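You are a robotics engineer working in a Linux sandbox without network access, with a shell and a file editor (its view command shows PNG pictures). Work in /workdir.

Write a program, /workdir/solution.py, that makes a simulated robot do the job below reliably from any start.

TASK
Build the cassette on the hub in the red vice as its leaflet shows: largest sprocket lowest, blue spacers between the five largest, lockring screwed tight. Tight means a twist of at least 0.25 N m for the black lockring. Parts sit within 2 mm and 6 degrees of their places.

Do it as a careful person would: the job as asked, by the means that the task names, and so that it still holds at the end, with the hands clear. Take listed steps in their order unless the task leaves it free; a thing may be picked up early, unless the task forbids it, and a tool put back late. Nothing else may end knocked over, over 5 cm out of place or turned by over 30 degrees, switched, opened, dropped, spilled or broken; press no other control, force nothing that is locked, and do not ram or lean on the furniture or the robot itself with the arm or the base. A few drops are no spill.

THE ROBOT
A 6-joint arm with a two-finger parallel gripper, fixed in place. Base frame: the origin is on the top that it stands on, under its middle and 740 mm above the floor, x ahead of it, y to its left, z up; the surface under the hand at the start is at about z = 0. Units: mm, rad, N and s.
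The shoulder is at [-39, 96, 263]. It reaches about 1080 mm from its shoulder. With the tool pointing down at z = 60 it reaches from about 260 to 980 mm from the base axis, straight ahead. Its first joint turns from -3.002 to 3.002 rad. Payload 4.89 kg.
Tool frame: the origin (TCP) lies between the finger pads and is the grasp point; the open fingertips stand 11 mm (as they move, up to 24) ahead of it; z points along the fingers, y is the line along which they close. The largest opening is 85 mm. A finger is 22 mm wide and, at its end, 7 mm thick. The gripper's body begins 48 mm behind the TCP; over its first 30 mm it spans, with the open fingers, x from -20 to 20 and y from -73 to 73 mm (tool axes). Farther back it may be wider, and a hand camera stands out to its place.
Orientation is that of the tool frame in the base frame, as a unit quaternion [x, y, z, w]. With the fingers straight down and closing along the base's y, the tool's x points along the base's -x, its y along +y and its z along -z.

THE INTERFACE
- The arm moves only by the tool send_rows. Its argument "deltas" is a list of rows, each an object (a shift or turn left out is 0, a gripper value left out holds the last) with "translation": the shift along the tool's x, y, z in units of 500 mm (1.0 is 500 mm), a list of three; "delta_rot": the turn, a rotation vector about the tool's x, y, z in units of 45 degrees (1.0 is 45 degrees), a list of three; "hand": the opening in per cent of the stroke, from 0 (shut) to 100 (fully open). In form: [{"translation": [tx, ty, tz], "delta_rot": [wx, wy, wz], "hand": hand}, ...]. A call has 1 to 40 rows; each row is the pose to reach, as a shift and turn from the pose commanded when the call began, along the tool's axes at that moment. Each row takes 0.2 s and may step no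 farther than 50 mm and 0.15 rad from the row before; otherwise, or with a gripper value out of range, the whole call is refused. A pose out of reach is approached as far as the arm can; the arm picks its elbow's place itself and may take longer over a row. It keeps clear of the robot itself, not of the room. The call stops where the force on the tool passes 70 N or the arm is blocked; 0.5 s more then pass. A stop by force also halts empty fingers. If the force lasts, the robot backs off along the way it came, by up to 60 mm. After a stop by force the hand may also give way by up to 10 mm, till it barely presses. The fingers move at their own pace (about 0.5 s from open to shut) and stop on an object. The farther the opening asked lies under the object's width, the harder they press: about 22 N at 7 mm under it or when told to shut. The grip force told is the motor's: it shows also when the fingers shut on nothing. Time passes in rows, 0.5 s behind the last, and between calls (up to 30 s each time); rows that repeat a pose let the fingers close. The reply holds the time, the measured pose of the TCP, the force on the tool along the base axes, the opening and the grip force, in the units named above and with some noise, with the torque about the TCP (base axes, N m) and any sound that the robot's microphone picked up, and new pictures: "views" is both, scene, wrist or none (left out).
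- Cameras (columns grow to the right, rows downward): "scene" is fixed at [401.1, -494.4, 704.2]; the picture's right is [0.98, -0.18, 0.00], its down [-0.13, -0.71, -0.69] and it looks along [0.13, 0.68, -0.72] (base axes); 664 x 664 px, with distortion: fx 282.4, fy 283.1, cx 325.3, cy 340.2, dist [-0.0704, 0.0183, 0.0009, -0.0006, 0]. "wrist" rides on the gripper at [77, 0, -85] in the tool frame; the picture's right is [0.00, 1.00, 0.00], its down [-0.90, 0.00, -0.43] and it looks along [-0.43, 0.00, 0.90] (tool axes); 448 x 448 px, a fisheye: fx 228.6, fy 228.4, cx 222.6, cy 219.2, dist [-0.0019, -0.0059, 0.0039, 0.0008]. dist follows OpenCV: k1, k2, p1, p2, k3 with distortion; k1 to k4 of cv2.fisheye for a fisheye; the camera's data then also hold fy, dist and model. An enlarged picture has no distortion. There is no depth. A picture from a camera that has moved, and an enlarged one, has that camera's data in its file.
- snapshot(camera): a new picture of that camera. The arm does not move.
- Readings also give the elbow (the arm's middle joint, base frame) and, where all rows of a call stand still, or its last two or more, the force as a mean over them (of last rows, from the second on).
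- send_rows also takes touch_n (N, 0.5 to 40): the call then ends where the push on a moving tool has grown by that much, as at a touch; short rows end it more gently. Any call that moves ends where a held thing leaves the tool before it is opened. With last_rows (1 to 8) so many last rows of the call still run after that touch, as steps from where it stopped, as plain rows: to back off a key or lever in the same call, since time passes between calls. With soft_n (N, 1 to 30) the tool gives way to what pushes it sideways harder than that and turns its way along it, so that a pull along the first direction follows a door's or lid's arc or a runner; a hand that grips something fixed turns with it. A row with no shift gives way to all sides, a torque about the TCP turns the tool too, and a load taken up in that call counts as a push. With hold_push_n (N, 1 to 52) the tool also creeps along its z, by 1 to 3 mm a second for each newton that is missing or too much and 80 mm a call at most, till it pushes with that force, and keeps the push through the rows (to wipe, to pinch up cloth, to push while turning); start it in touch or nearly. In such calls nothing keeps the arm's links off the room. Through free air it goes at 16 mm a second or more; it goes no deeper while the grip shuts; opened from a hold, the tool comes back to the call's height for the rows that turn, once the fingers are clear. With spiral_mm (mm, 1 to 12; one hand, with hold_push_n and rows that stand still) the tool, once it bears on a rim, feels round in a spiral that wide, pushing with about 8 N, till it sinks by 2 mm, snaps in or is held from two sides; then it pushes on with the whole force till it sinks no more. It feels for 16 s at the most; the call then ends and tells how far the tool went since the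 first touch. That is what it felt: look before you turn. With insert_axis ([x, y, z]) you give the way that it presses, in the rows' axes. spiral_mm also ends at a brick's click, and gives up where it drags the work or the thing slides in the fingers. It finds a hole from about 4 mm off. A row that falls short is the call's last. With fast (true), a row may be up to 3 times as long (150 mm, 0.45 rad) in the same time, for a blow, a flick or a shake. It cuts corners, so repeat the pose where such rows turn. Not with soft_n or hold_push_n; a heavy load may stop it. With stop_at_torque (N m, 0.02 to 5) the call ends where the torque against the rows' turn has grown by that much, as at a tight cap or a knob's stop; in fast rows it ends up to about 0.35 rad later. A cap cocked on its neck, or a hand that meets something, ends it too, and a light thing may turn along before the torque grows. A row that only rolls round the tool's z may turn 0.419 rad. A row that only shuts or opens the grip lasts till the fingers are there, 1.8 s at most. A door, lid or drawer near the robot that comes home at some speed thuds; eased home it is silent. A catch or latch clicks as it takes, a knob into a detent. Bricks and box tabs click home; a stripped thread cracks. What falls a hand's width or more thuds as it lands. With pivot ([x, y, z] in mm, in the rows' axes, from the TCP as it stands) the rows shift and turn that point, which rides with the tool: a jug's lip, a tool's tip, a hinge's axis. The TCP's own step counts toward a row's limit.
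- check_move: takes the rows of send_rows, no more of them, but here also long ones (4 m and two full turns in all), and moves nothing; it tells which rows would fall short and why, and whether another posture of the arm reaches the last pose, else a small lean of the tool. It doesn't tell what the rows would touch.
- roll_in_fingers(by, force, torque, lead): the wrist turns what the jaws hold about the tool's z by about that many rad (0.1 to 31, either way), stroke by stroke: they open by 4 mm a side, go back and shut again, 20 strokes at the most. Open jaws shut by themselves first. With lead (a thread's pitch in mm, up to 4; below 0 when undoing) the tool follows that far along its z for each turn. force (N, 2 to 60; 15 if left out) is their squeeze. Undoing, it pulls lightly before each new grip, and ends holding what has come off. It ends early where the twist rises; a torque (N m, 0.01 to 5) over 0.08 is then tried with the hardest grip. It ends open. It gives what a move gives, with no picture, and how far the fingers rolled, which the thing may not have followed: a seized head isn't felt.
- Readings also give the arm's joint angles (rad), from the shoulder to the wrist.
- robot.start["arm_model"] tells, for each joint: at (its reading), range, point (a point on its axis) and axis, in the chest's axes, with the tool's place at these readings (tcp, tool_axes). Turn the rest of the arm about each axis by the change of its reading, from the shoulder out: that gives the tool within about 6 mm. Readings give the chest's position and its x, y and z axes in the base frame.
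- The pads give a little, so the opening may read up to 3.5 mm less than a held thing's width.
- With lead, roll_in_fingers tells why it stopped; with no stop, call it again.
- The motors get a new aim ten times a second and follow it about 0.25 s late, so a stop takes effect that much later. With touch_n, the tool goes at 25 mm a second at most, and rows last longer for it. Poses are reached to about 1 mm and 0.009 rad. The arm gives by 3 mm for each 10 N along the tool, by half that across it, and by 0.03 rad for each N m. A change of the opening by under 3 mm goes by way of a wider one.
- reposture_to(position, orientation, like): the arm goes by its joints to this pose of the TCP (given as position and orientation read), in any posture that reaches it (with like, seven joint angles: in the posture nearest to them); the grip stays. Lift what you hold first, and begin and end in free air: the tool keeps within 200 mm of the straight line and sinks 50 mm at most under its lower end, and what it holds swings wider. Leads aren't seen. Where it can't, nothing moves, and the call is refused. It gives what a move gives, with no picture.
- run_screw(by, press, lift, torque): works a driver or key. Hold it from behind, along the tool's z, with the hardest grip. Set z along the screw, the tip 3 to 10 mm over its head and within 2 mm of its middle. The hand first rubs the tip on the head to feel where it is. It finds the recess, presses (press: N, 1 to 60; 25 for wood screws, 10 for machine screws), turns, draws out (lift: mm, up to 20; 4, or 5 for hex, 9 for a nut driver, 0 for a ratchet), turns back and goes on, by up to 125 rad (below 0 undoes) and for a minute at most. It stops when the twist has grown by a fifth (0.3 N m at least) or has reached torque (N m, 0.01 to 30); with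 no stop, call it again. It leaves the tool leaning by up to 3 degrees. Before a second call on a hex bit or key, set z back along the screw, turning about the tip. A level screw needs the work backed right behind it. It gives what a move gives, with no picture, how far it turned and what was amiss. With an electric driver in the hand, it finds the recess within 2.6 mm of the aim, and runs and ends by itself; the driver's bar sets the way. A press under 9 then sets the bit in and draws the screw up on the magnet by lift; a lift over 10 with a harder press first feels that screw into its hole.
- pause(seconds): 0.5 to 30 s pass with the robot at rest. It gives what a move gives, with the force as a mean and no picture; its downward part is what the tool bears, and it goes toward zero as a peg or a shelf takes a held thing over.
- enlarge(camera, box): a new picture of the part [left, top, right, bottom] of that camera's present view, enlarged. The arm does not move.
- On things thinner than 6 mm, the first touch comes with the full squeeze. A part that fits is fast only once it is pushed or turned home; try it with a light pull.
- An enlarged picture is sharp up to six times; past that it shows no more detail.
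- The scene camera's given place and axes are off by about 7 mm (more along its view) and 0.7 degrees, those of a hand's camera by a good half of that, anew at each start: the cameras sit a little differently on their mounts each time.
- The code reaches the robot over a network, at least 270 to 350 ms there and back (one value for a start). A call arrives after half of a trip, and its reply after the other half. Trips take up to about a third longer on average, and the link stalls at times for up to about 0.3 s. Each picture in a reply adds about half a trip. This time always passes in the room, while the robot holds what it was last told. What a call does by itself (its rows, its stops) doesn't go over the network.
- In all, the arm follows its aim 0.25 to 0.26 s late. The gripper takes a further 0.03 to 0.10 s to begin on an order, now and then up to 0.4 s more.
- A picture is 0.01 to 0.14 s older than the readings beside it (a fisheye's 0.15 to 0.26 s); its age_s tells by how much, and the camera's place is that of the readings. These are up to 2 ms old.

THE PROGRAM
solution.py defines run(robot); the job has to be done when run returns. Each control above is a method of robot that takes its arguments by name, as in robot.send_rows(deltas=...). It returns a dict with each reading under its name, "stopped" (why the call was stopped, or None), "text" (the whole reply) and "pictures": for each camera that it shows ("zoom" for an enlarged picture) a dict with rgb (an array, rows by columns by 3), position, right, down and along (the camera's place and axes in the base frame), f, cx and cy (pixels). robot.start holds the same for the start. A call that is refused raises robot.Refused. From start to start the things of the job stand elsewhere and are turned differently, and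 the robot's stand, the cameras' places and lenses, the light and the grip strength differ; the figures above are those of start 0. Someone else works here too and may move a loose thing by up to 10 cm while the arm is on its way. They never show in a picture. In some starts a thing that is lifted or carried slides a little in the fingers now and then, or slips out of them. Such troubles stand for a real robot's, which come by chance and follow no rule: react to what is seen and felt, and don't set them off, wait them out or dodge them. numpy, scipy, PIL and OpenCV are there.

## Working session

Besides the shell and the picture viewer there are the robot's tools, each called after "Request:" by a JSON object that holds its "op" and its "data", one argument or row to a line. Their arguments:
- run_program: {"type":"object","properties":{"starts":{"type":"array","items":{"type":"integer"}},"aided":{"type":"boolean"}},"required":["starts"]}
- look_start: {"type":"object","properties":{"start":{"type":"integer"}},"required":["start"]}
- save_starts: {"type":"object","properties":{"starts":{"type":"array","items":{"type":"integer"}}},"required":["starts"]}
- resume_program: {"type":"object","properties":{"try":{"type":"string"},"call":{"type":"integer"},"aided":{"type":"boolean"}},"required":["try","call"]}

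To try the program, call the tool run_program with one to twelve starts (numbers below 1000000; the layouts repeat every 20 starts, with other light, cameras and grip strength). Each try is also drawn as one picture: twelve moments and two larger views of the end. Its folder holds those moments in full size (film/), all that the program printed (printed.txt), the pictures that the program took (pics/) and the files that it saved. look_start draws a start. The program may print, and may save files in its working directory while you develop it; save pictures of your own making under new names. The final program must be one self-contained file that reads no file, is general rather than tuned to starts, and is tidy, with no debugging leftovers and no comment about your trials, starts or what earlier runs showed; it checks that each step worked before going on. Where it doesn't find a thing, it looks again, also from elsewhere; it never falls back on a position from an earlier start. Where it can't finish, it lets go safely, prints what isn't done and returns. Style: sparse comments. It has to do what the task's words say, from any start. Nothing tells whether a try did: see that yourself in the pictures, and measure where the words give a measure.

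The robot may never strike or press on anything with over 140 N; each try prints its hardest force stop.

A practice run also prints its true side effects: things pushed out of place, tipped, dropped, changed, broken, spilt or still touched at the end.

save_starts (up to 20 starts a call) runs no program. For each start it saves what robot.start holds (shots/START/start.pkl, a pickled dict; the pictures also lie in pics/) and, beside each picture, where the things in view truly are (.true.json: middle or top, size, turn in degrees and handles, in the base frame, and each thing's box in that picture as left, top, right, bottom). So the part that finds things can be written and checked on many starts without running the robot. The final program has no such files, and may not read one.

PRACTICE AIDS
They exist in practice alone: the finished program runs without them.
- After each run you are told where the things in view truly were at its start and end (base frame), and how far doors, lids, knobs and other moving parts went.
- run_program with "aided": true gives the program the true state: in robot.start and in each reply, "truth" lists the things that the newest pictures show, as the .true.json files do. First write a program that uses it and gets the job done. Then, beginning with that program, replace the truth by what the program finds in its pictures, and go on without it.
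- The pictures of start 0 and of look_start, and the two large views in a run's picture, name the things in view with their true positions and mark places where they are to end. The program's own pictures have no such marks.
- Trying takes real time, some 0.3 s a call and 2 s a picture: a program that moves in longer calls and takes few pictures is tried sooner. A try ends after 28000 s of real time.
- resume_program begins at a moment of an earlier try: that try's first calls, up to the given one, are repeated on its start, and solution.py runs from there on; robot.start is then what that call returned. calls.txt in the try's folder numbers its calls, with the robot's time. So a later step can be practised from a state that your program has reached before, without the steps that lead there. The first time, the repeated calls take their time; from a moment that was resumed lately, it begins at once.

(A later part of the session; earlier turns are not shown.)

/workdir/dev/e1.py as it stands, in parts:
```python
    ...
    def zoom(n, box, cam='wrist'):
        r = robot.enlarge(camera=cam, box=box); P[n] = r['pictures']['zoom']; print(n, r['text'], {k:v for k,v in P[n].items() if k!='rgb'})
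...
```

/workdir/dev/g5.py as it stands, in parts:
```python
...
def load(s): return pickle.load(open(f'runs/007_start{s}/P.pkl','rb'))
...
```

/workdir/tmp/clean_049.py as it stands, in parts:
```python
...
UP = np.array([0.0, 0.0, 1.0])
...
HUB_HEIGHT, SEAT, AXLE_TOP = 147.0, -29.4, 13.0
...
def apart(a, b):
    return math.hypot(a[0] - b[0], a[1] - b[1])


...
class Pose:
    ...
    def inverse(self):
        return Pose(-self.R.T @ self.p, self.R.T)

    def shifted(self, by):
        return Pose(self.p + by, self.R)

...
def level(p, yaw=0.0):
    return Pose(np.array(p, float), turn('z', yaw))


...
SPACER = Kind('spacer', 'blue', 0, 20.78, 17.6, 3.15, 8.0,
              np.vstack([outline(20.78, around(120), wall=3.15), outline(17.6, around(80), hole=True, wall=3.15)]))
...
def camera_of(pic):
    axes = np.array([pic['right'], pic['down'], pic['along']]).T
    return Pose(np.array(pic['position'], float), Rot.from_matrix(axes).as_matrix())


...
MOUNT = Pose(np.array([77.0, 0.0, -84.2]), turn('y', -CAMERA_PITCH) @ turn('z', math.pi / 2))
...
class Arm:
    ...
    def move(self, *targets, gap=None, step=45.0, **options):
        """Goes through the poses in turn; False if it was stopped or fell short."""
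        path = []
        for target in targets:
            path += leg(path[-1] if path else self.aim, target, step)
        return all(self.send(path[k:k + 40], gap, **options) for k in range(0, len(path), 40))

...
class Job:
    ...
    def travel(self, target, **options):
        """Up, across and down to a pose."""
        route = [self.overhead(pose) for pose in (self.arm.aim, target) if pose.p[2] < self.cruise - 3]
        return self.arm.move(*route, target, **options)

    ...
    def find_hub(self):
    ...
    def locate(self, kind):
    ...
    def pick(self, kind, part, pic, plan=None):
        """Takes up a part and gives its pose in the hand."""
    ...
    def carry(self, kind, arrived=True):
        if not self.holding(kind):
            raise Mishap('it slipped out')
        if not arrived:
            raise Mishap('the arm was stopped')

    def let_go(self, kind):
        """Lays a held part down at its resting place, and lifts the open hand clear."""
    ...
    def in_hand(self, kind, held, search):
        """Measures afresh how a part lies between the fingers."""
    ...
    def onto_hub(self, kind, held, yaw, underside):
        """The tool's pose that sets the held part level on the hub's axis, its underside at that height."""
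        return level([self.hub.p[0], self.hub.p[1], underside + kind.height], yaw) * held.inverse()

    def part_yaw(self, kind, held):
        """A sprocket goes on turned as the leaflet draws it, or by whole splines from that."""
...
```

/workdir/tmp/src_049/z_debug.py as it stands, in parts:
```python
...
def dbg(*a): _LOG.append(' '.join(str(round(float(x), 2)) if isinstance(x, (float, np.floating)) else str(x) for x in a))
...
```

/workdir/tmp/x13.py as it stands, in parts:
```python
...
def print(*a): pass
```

View /workdir/tmp/a.png

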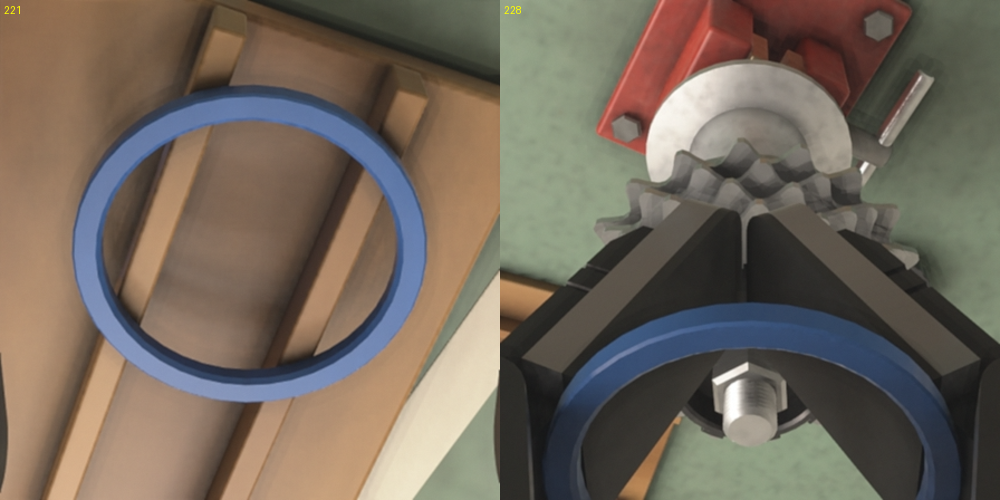

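```bash
cd /workdir && cat src/z_debug.py && cat build.sh && ls runs/049_start5003/pics | tr '\n' ' '
```

```text
import pickle as _pickle
np.set_printoptions(suppress=True, precision=2, linewidth=200)
_LOG, _PICS, _STATES = [], [], {}
RESUME = None
def deg(x): return np.round(np.degrees(x), 1)
def dbg(*a): _LOG.append(' '.join(str(round(float(x), 2)) if isinstance(x, (float, np.floating)) else str(x) for x in a))
def keep(pic, tool):
    _PICS.append({**{k: v for k, v in pic.items() if k != 'rgb'}, 'png': cv2.imencode('.jpg', pic['rgb'], [1, 97])[1].tobytes(), 'tool': (tool.p, tool.R), 'call': _N[0]})
    _LOG.append(f'      [pic {len(_PICS) - 1}]')
_N = [0]
class _Counted:
    def __init__(self, robot): self._r = robot; self.start = robot.start; self.Refused = robot.Refused
    def __getattr__(self, name):
        f = getattr(self._r, name)
        def g(**k):
            _N[0] += 1
            return f(**k)
        return g
def _plain(v):
    if isinstance(v, Pose): return ('Pose', v.p, v.R)
    if isinstance(v, Kind): return ('Kind', v.name)
    if isinstance(v, list): return [_plain(x) for x in v]
    if isinstance(v, tuple): return ('T', [_plain(x) for x in v])
    return v
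def _rich(v):
    if isinstance(v, tuple) and isinstance(v[0], str) and v[0] == 'Pose': return Pose(v[1], v[2])
    if isinstance(v, tuple) and isinstance(v[0], str) and v[0] == 'Kind': return next(k for k in KINDS if k.name == v[1])
    if isinstance(v, tuple) and isinstance(v[0], str) and v[0] == 'T': return tuple(_rich(x) for x in v[1])
    if isinstance(v, list): return [_rich(x) for x in v]
    return v
def mark(job, label):
    dbg('==', label, 'call', _N[0], 't', job.arm.reply['time'])
    _STATES[_N[0]] = _pickle.dumps(({k: _plain(v) for k, v in vars(job).items() if k not in ('arm', 'bench', 'room', 'bare')},
        {k: _plain(v) if k != 'reply' else {a: b for a, b in v.items() if a != 'pictures'} for k, v in vars(job.arm).items() if k != 'robot'}))
def restore(job):
    j, a = _pickle.loads(_pickle.load(open(f'/workdir/runs/{RESUME[0]}/states.pkl', 'rb'))[RESUME[1]])
    for k, v in j.items(): setattr(job, k, _rich(v))
    for k, v in a.items(): setattr(job.arm, k, _rich(v))
    _N[0] = RESUME[1]
_init = Job.__init__
def _init2(self, robot):
    if RESUME:
        robot.start = dict(robot.start, pictures={'wrist': None}, position=[0, 0, 0], orientation=[0, 0, 0, 1], finger_gap=0, arm_model={'point': [[60, 0, 0]]})
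    _init(self, robot)
    if RESUME: restore(self)
Job.__init__ = _init2
_run = run
def run(robot):
    _LOG.clear(); _PICS.clear()
    try:
        _run(_Counted(robot))
    finally:
        open('log.txt', 'w').write('\n'.join(_LOG).replace('\n      [pic', ' [pic') + '\n')
        _pickle.dump(_PICS, open('pics.pkl', 'wb'))
        _pickle.dump(_STATES, open('states.pkl', 'wb'))
#!/bin/bash
cd /workdir
if [ "$1" = debug ]; then cat src/a_vision.py src/b_robot.py src/z_debug.py $2 > solution.py
else cat src/a_vision.py src/b_robot.py | grep -v '#D$' | sed 's/#F //' > solution.py; fi
python3 -c "import ast;ast.parse(open('/workdir/solution.py').read())"
000_scene.json 000_scene.png 000_wrist.json 000_wrist.png 003_zoom.json 003_zoom.png 007_zoom.json 007_zoom.png 010_zoom.json 010_zoom.png 014_zoom.json 014_zoom.png 017_zoom.json 017_zoom.png 021_zoom.json 021_zoom.png 024_zoom.json 024_zoom.png 028_zoom.json 028_zoom.png 032_zoom.json 032_zoom.png 034_zoom.json 034_zoom.png 035_zoom.json 035_zoom.png 039_zoom.json 039_zoom.png 040_zoom.json 040_zoom.png 044_zoom.json 044_zoom.png 049_zoom.json 049_zoom.png 058_zoom.json 058_zoom.png 061_zoom.json 061_zoom.png 067_zoom.json 067_zoom.png 070_zoom.json 070_zoom.png 075_zoom.json 075_zoom.png 083_zoom.json 083_zoom.png 087_zoom.json 087_zoom.png 092_zoom.json 092_zoom.png 094_zoom.json 094_zoom.png 099_zoom.json 099_zoom.png 108_zoom.json 108_zoom.png 112_zoom.json 112_zoom.png 118_zoom.json 118_zoom.png 120_zoom.json 120_zoom.png 127_zoom.json 127_zoom.png 129_zoom.json 129_zoom.png 134_zoom.json 134_zoom.png 143_zoom.json 143_zoom.png 146_zoom.json 146_zoom.png 149_zoom.json 149_zoom.png 152_zoom.json 152_zoom.png 156_zoom.json 156_zoom.png 164_zoom.json 164_zoom.png 167_zoom.json 167_zoom.png 170_zoom.json 170_zoom.png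 173_zoom.json 173_zoom.png 177_zoom.json 177_zoom.png 186_zoom.json 186_zoom.png 189_zoom.json 189_zoom.png 192_zoom.json 192_zoom.png 195_zoom.json 195_zoom.png 199_zoom.json 199_zoom.png 207_zoom.json 207_zoom.png 210_zoom.json 210_zoom.png 214_zoom.json 214_zoom.png 216_zoom.json 216_zoom.png 221_zoom.json 221_zoom.png 228_zoom.json 228_zoom.png 235_zoom.json 235_zoom.png 240_zoom.json 240_zoom.png 248_zoom.json 248_zoom.png 252_zoom.json 252_zoom.png 255_zoom.json 255_zoom.png 257_zoom.json 257_zoom.png 261_zoom.json 261_zoom.png 269_zoom.json 269_zoom.png 272_zoom.json 272_zoom.png 275_zoom.json 275_zoom.png 277_zoom.json 277_zoom.png 281_zoom.json 281_zoom.png 289_zoom.json 289_zoom.png 292_zoom.json 292_zoom.png 297_zoom.json 297_zoom.png 299_zoom.json 299_zoom.png 303_zoom.json 303_zoom.png 312_zoom.json 312_zoom.png 315_zoom.json 315_zoom.png 319_zoom.json 319_zoom.png 321_zoom.json 321_zoom.png 326_zoom.json 326_zoom.png 333_zoom.json 333_zoom.png 336_zoom.json 336_zoom.png 340_zoom.json 340_zoom.png 346_zoom.json 346_zoom.png 351_zoom.json 351_zoom.png 356_zoom.json 356_zoom.png 360_zoom.json 360_zoom.png 
```

```bash
cd /workdir && grep -n "SPACER\b.*=\|^LOCKRING\b\|class Kind" -A6 src/a_vision.py | head -90; python3 - <<'E'
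import json
for k in (216,221,228):
    d=json.load(open(f'/workdir/runs/049_start5003/pics/{k}_zoom.json')); print(k,d)
E
grep -n enlarge runs/049_start5010/calls.txt | sed -n 45,65p; ls runs/049_start5010/pics | grep png | sed -n 47,67p | tr '\n' ' '
```

```text
114:class Kind:
115-    """A kind of part; its origin is the middle of its top face."""
116-    name: str
117-    colour: str
118-    teeth: int
119-    radius: float
120-    bore: float
--
159:SPACER = Kind('spacer', 'blue', 0, 20.78, 17.6, 3.15, 8.0,
160-              np.vstack([outline(20.78, around(120), wall=3.15), outline(17.6, around(80), hole=True, wall=3.15)]))
161:LOCKRING = Kind('lockring', 'black', 0, 20.4, 11.1, 13.0, 8.0,
162-                np.vstack([outline(lambda t: 20.25 + 0.22 * np.cos(24 * t), around(168), wall=7.6),
163-                           outline(11.12, around(60), hole=True, wall=np.nan)]))
164-STACK = [sprocket(18, 1.85, 8.0), SPACER, sprocket(17, 1.85, 8.0), SPACER, sprocket(16, 1.85, 8.0), SPACER,
165-         sprocket(15, 1.85, 8.0), SPACER, sprocket(14, 1.85, 8.0), sprocket(13, 5.0, 8.0), sprocket(12, 5.0, 6.8)]
166-FACE_DOWN = {LOCKRING: face_down(LOCKRING, 7.6, 13.2), **{kind: face_down(kind, 1.85, 20.4) for kind in STACK[-2:]}}
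167-KINDS = list(dict.fromkeys(STACK)) + [LOCKRING]  #D
216 {'position': [755.3, 309.2, 291.5], 'right': [-0.38, 0.925, 0.0023], 'down': [0.8343, 0.3417, 0.4327], 'along': [0.3994, 0.1663, -0.9016], 'f': 1428.2, 'cx': 231.1, 'cy': 505.6, 'age_s': 0.235}
221 {'position': [790.0, 404.5, 141.6], 'right': [0.8835, 0.4686, 0.0016], 'down': [0.4218, -0.7967, 0.4328], 'along': [0.2041, -0.3817, -0.9015], 'f': 1097.1, 'cx': 221.9, 'cy': 153.7, 'age_s': 0.238}
228 {'position': [485.9, 249.2, 276.2], 'right': [-0.4536, 0.8912, -0.0019], 'down': [0.7977, 0.4069, 0.4451], 'along': [0.3974, 0.2003, -0.8955], 'f': 790.3, 'cx': 220.2, 'cy': 88.1, 'age_s': 0.249}
160:160 282.5 s enlarge
163:163 288.1 s enlarge
165:165 291.2 s enlarge
169:169 297.0 s enlarge
176:176 309.5 s enlarge
179:179 312.9 s enlarge
182:182 318.1 s enlarge
184:184 321.9 s enlarge
188:188 327.8 s enlarge
195:195 340.4 s enlarge
201:201 359.5 s enlarge
203:203 362.6 s enlarge
204:204 368.0 s enlarge
206:206 375.7 s enlarge
207:207 380.7 s enlarge
209:209 388.5 s enlarge
216:216 394.9 s enlarge
223:223 407.3 s enlarge
226:226 411.1 s enlarge
229:229 416.6 s enlarge
231:231 419.2 s enlarge
190_zoom.png 194_zoom.png 196_zoom.png 200_zoom.png 208_zoom.png 211_zoom.png 214_zoom.png 217_zoom.png 221_zoom.png 229_zoom.png 236_zoom.png 238_zoom.png 239_zoom.png 241_zoom.png 242_zoom.png 245_zoom.png 252_zoom.png 260_zoom.png 263_zoom.png 266_zoom.png 268_zoom.png 
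```

```bash
cd /workdir && cat > solution.py <<'E'
import numpy as np
def run(robot):
    def tell(name, r):
        print(name, 't', r['time'], r['position'], 'gap', r['finger_gap'], 'grip', r['grip_force'], 'F', r['contact_force'], r['stopped'])
    def shot():
        robot.enlarge(camera='wrist', box=[132, 200, 312, 380])
    def grip(g):
        return robot.send_rows(deltas=[{'hand': 100 * g / 85}] * 3)
    tell('start', robot.start); shot()
    tell('light', grip(41.56 - 6)); shot()
    tell('shut', grip(0)); shot()
    tell('lift', robot.send_rows(deltas=[{'translation': [0, 0, -4 * k / 500]} for k in (1, 2, 3)])); shot()
    for _ in range(3):
        tell('up', robot.send_rows(deltas=[{'translation': [0, 0, -45 / 500]}])); shot()
    for _ in range(3):
        tell('wait', robot.pause(seconds=1.5)); shot()
E
```

```text
(no output)
```

Request:
{"op": "resume_program", "data": {
  "try": "049_start5003",
  "call": 190
}}

```text
start 5003: the program ran to its end; ended at 363 s after 19 calls; force stops 0; side effects: cs spacer15 is still touched; picture: runs/050_start5003/film.png
truly, at the start (base frame, mm): eighteen-tooth sprocket middle [380.0, 107.0, 15.0], turned -1.0 degrees; sprocket spacer middle [742.0, 321.0, 16.0], turned 8.0 degrees; seventeen-tooth sprocket middle [381.0, 212.0, 15.0], turned -1.0 degrees; sprocket spacer middle [847.0, 190.0, 16.0], turned 8.0 degrees; sixteen-tooth sprocket middle [383.0, 315.0, 15.0], turned -1.0 degrees; sprocket spacer middle [836.0, 264.0, 16.0], turned 8.0 degrees; fifteen-tooth sprocket middle [480.0, 106.0, 15.0], turned -1.0 degrees; sprocket spacer middle [825.0, 338.0, 16.0], turned 8.0 degrees; fourteen-tooth sprocket middle [481.0, 211.0, 15.0], turned -1.0 degrees; thirteen-tooth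 sprocket middle [483.0, 314.0, 16.0], turned -1.0 degrees; twelve-tooth sprocket middle [761.0, 187.0, 16.0], turned 8.0 degrees; black lockring middle [659.0, 393.0, 7.0], turned 27.0 degrees; sprocket rest middle [431.0, 211.0, 7.0], turned -1.0 degrees; planet cage middle [230.0, 218.0, 14.0], turned 0.0 degrees; gear ring middle [230.0, 308.0, 15.0], turned 0.0 degrees
truly, at the end (base frame, mm): eighteen-tooth sprocket middle [600.0, 308.0, 119.0], turned 0.0 degrees; seventeen-tooth sprocket middle [600.0, 308.0, 124.0], turned 1.0 degrees; sixteen-tooth sprocket middle [600.0, 308.0, 129.0], turned 0.0 degrees; fifteen-tooth sprocket middle [600.0, 308.0, 134.0], turned 0.0 degrees; sprocket spacer middle [825.0, 339.0, 163.0], turned 9.0 degrees; fourteen-tooth sprocket middle [481.0, 211.0, 15.0], turned -1.0 degrees; thirteen-tooth sprocket middle [483.0, 314.0, 16.0], turned -1.0 degrees; twelve-tooth sprocket middle [762.0, 187.0, 16.0], turned 8.0 degrees; black lockring middle [659.0, 393.0, 7.0], turned 27.0 degrees; spacer rest middle [794.0, 258.0, 7.0], turned 8.0 degrees; valve core box middle [935.0, 223.0, 12.0], turned -5.0 degrees; rim tape box middle [1020.0, 238.0, 12.0], turned 4.0 degrees; puncture kit middle [940.0, 123.0, 11.0], turned 86.0 degrees; brake pad box middle [1025.0, 138.0, 15.0], turned 91.0 degrees; chain box middle [930.0, -2.0, 14.0], turned 93.0 degrees; inner tube box middle [1020.0, 8.0, 21.0], turned 88.0 degrees
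start t 343.0 [826.3, 338.7, 32.2] gap 52.2 grip 0.1 F [0.2, -0.1, 0.5] None
light t 345.1 [826.2, 338.7, 32.4] gap 40.1 grip 14.4 F [0.4, 0.2, 0.3] None
shut t 347.1 [826.2, 338.8, 32.4] gap 40.1 grip 22.8 F [0.2, 0.3, 0.5] None
lift t 349.1 [826.3, 339.0, 45.3] gap 40.1 grip 23.5 F [-0.1, -0.6, 0.6] None
up t 350.6 [825.2, 338.4, 91.3] gap 40.1 grip 22.8 F [0.0, -0.6, -0.1] None
up t 352.2 [826.2, 337.7, 136.4] gap 40.1 grip 22.8 F [0.8, 0.3, -0.2] None
up t 353.7 [825.0, 338.4, 180.2] gap 40.1 grip 23.4 F [-0.1, -0.8, -0.7] None
wait t 356.6 [825.0, 338.4, 180.1] gap 40.1 grip 22.3 F [0.2, -0.1, -0.1] None
wait t 359.4 [825.0, 338.4, 180.1] gap 40.1 grip 23.2 F [0.1, -0.2, 0.0] None
wait t 362.3 [825.0, 338.4, 180.1] gap 40.1 grip 22.7 F [-0.1, 0.2, -0.7] None
```

```bash
cd /workdir && cp tmp/clean_049.py solution.py && cat >> solution.py <<'E'


def run(robot):
    robot.start = dict(robot.start, pictures={'wrist': None}, arm_model={'point': [[60, 0, 0]]})
    job = Job(robot)
    arm = job.arm
    job.hub = level(np.array([600.0, 308.0, 147.4]))
    cam = {'position': [485.9, 249.2, 276.2], 'right': [-0.4536, 0.8912, -0.0019], 'down': [0.7977, 0.4069, 0.4451],
           'along': [0.3974, 0.2003, -0.8955]}
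    there = camera_of({k: np.array(v) for k, v in cam.items()}) * MOUNT.inverse()
    there = Pose(there.p, Rot.from_matrix(there.R).as_matrix())
    def tell(name):
        print(name, arm.reply['time'], np.round(arm.tool.p, 1), arm.gap, arm.reply['grip_force'])
    def shot():
        robot.enlarge(camera='wrist', box=[132, 200, 312, 380])
    arm.grip(SPACER.width - 6); tell('light')
    arm.grip(0); tell('shut')
    arm.move(arm.aim.shifted(12 * UP), step=4); tell('lift')
    low = arm.aim
    for k in range(5):
        job.travel(there); tell('there'); shot()
        job.travel(low); tell('back')
E
```

```text
(no output)
```

Request:
{"op": "resume_program", "data": {
  "try": "049_start5003",
  "call": 190
}}

```text
start 5003: the program ran to its end; ended at 392 s after 18 calls; force stops 0; side effects: none; picture: runs/051_start5003/film.png
truly, at the start (base frame, mm): eighteen-tooth sprocket middle [380.0, 107.0, 15.0], turned -1.0 degrees; sprocket spacer middle [742.0, 321.0, 16.0], turned 8.0 degrees; seventeen-tooth sprocket middle [381.0, 212.0, 15.0], turned -1.0 degrees; sprocket spacer middle [847.0, 190.0, 16.0], turned 8.0 degrees; sixteen-tooth sprocket middle [383.0, 315.0, 15.0], turned -1.0 degrees; sprocket spacer middle [836.0, 264.0, 16.0], turned 8.0 degrees; fifteen-tooth sprocket middle [480.0, 106.0, 15.0], turned -1.0 degrees; sprocket spacer middle [825.0, 338.0, 16.0], turned 8.0 degrees; fourteen-tooth sprocket middle [481.0, 211.0, 15.0], turned -1.0 degrees; thirteen-tooth sprocket middle [483.0, 314.0, 16.0], turned -1.0 degrees; twelve-tooth sprocket middle [761.0, 187.0, 16.0], turned 8.0 degrees; black lockring middle [659.0, 393.0, 7.0], turned 27.0 degrees; sprocket rest middle [431.0, 211.0, 7.0], turned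 -1.0 degrees; planet cage middle [230.0, 218.0, 14.0], turned 0.0 degrees; gear ring middle [230.0, 308.0, 15.0], turned 0.0 degrees
truly, at the end (base frame, mm): eighteen-tooth sprocket middle [600.0, 308.0, 119.0], turned 0.0 degrees; seventeen-tooth sprocket middle [600.0, 308.0, 124.0], turned 1.0 degrees; sixteen-tooth sprocket middle [600.0, 308.0, 129.0], turned 0.0 degrees; fifteen-tooth sprocket middle [600.0, 308.0, 134.0], turned 0.0 degrees; sprocket spacer middle [795.0, 289.0, 8.0], turned -124.0 degrees; fourteen-tooth sprocket middle [481.0, 211.0, 15.0], turned -1.0 degrees; thirteen-tooth sprocket middle [483.0, 314.0, 16.0], turned -1.0 degrees; twelve-tooth sprocket middle [762.0, 187.0, 16.0], turned 8.0 degrees; black lockring middle [659.0, 393.0, 7.0], turned 27.0 degrees; spacer rest middle [794.0, 258.0, 7.0], turned 8.0 degrees; valve core box middle [935.0, 223.0, 12.0], turned -5.0 degrees; rim tape box middle [1020.0, 238.0, 12.0], turned 4.0 degrees; puncture kit middle [940.0, 123.0, 11.0], turned 86.0 degrees; brake pad box middle [1025.0, 138.0, 15.0], turned 91.0 degrees; chain box middle [930.0, -2.0, 14.0], turned 93.0 degrees; inner tube box middle [1020.0, 8.0, 21.0], turned 88.0 degrees
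light 344.6 [826.3 338.8  32.3] 40.0 14.1
shut 346.1 [826.3 338.8  32.3] 40.0 23.0
lift 347.5 [825.6 338.6  44.6] 40.0 23.1
there 351.8 [555.7 282.7 194.3] 40.0 23.4
back 356.6 [828.  339.4  42.7] 40.0 23.7
there 360.8 [556.2 285.2 195.3] 37.3 9.1
back 365.4 [824.7 336.8 109.2] 0.1 19.4
there 369.4 [554.6 285.2 196.2] 0.1 19.5
back 374.2 [829.2 337.1  49.9] 0.1 19.3
there 378.5 [555.7 287.  197.9] 0.1 19.4
back 383.2 [826.6 338.8  50.7] 0.1 19.3
there 387.4 [556.1 285.7 197.9] 0.1 19.0
back 392.2 [825.7 339.1  49.2] 0.1 19.1
```

```bash
cd /workdir && ls runs/051_start5003/pics runs/050_start5003/pics | tr '\n' ' '; cat runs/051_start5003/calls.txt | tail -20; python3 - <<'E'
import glob
from PIL import Image, ImageDraw
fs=sorted(glob.glob('/workdir/runs/050_start5003/pics/*zoom.png'))[-10:]
fs=[fs[0],fs[2],fs[9]]+sorted(glob.glob('/workdir/runs/051_start5003/pics/*zoom.png'))[-5:][:3]
W=448
im=Image.new('RGB',(W*3,W*2))
for i,f in enumerate(fs):
    t=Image.open(f).convert('RGB').resize((W,W)); ImageDraw.Draw(t).text((4,4),f[14:],fill=(255,255,0)); im.paste(t,(i%3*W,i//3*W))
im.save('/workdir/tmp/a.png')
E
```

```text
runs/050_start5003/pics: 225_zoom.json 225_zoom.png 227_zoom.json 227_zoom.png 229_zoom.json 229_zoom.png 231_zoom.json 231_zoom.png 233_zoom.json 233_zoom.png 236_zoom.json 236_zoom.png 238_zoom.json 238_zoom.png 240_zoom.json 240_zoom.png 242_zoom.json 242_zoom.png 244_zoom.json 244_zoom.png  runs/051_start5003/pics: 230_zoom.json 230_zoom.png 234_zoom.json 234_zoom.png 237_zoom.json 237_zoom.png 240_zoom.json 240_zoom.png 244_zoom.json 244_zoom.png 189 341.2 s send_rows
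190 343.0 s send_rows
191 344.6 s send_rows
192 346.1 s send_rows
193 347.5 s send_rows
194 351.8 s send_rows
195 352.1 s enlarge
196 356.6 s send_rows
197 360.8 s send_rows
198 361.1 s enlarge
199 365.4 s send_rows
200 369.4 s send_rows
201 369.8 s enlarge
202 374.2 s send_rows
203 378.5 s send_rows
204 378.8 s enlarge
205 383.2 s send_rows
206 387.4 s send_rows
207 387.8 s enlarge
208 392.2 s send_rows
```

View /workdir/tmp/a.png

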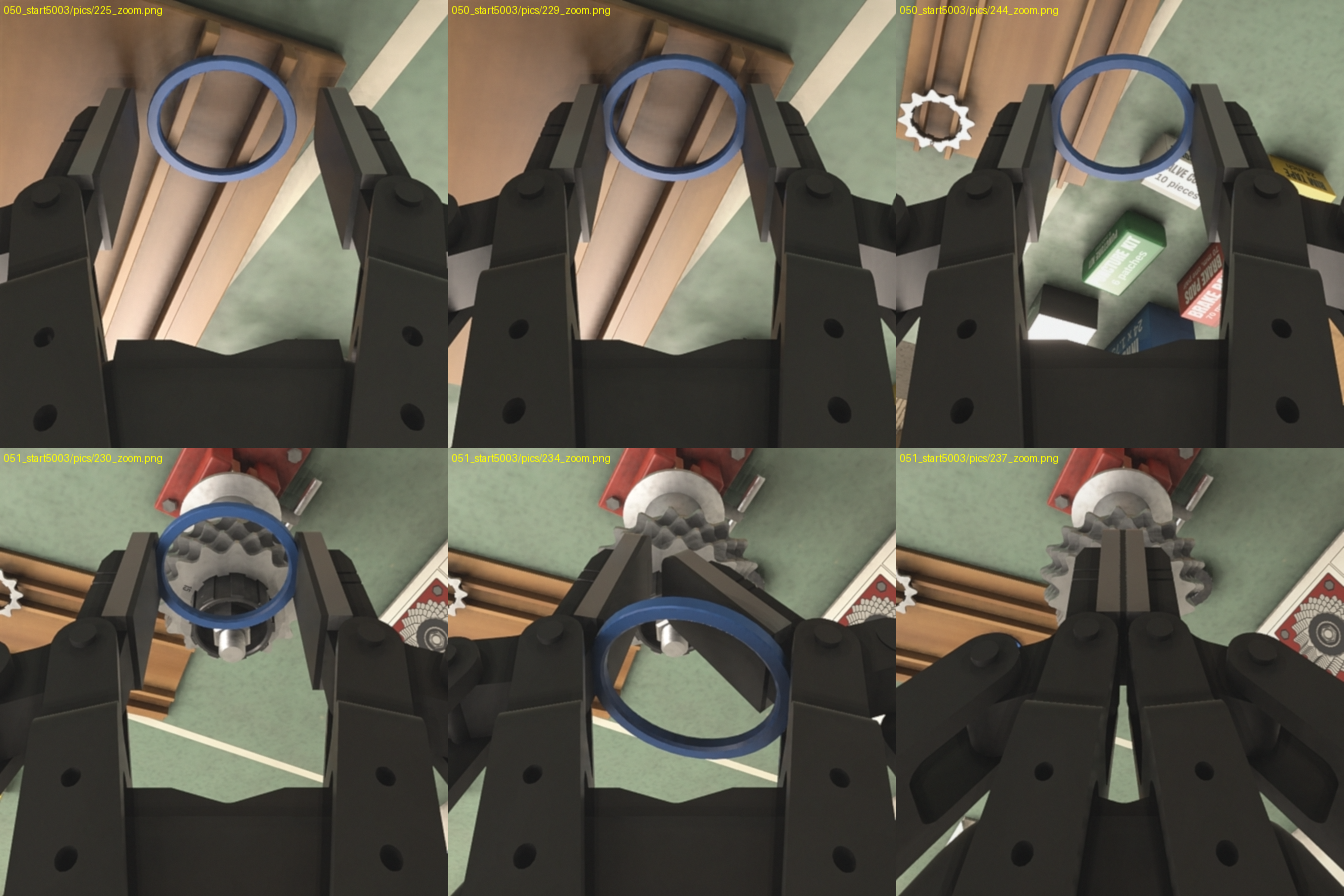

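```bash
cd /workdir && cat > tmp/x14.py <<'E'


def _build(self):
    arm = self.arm
    self.find_hub()
    for n in range(3):
        try:
            part, pic = self.locate(SPACER)
            held = self.pick(SPACER, part, pic)
            low = arm.aim
            over = self.onto_hub(SPACER, held, self.part_yaw(SPACER, held), self.hub.p[2] + AXLE_TOP + 14)
            there = over.shifted(50 * over.R[:, 0] * [1, 1, 0])
            notes = []
            try:
                for k in range(10):
                    self.carry(SPACER, self.travel(low if k % 2 else there))
                    if k % 2 == 0:
                        new = self.in_hand(SPACER, held, 10)
                        notes.append(round(float(np.linalg.norm(new.p - held.p)), 1))
                        held = new
                    notes.append(f'g{arm.gap:.1f}')
            except Mishap as m:
                notes.append(f'EVENT {k} {m} gap {arm.gap}')
            dbg('RESULT', n, np.round(part.p), 't', arm.reply['time'], notes)
            self.let_go(SPACER)
            self.seen = [s for s in self.seen if apart(s[2], part.p) > 20]
        except Mishap as m:
            dbg('RESULT', n, 'pick failed', m)
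            self.let_go(SPACER)
Job.build = _build
E
./build.sh debug tmp/x14.py && python3 -c "import solution"
```

```text
(no output)
```

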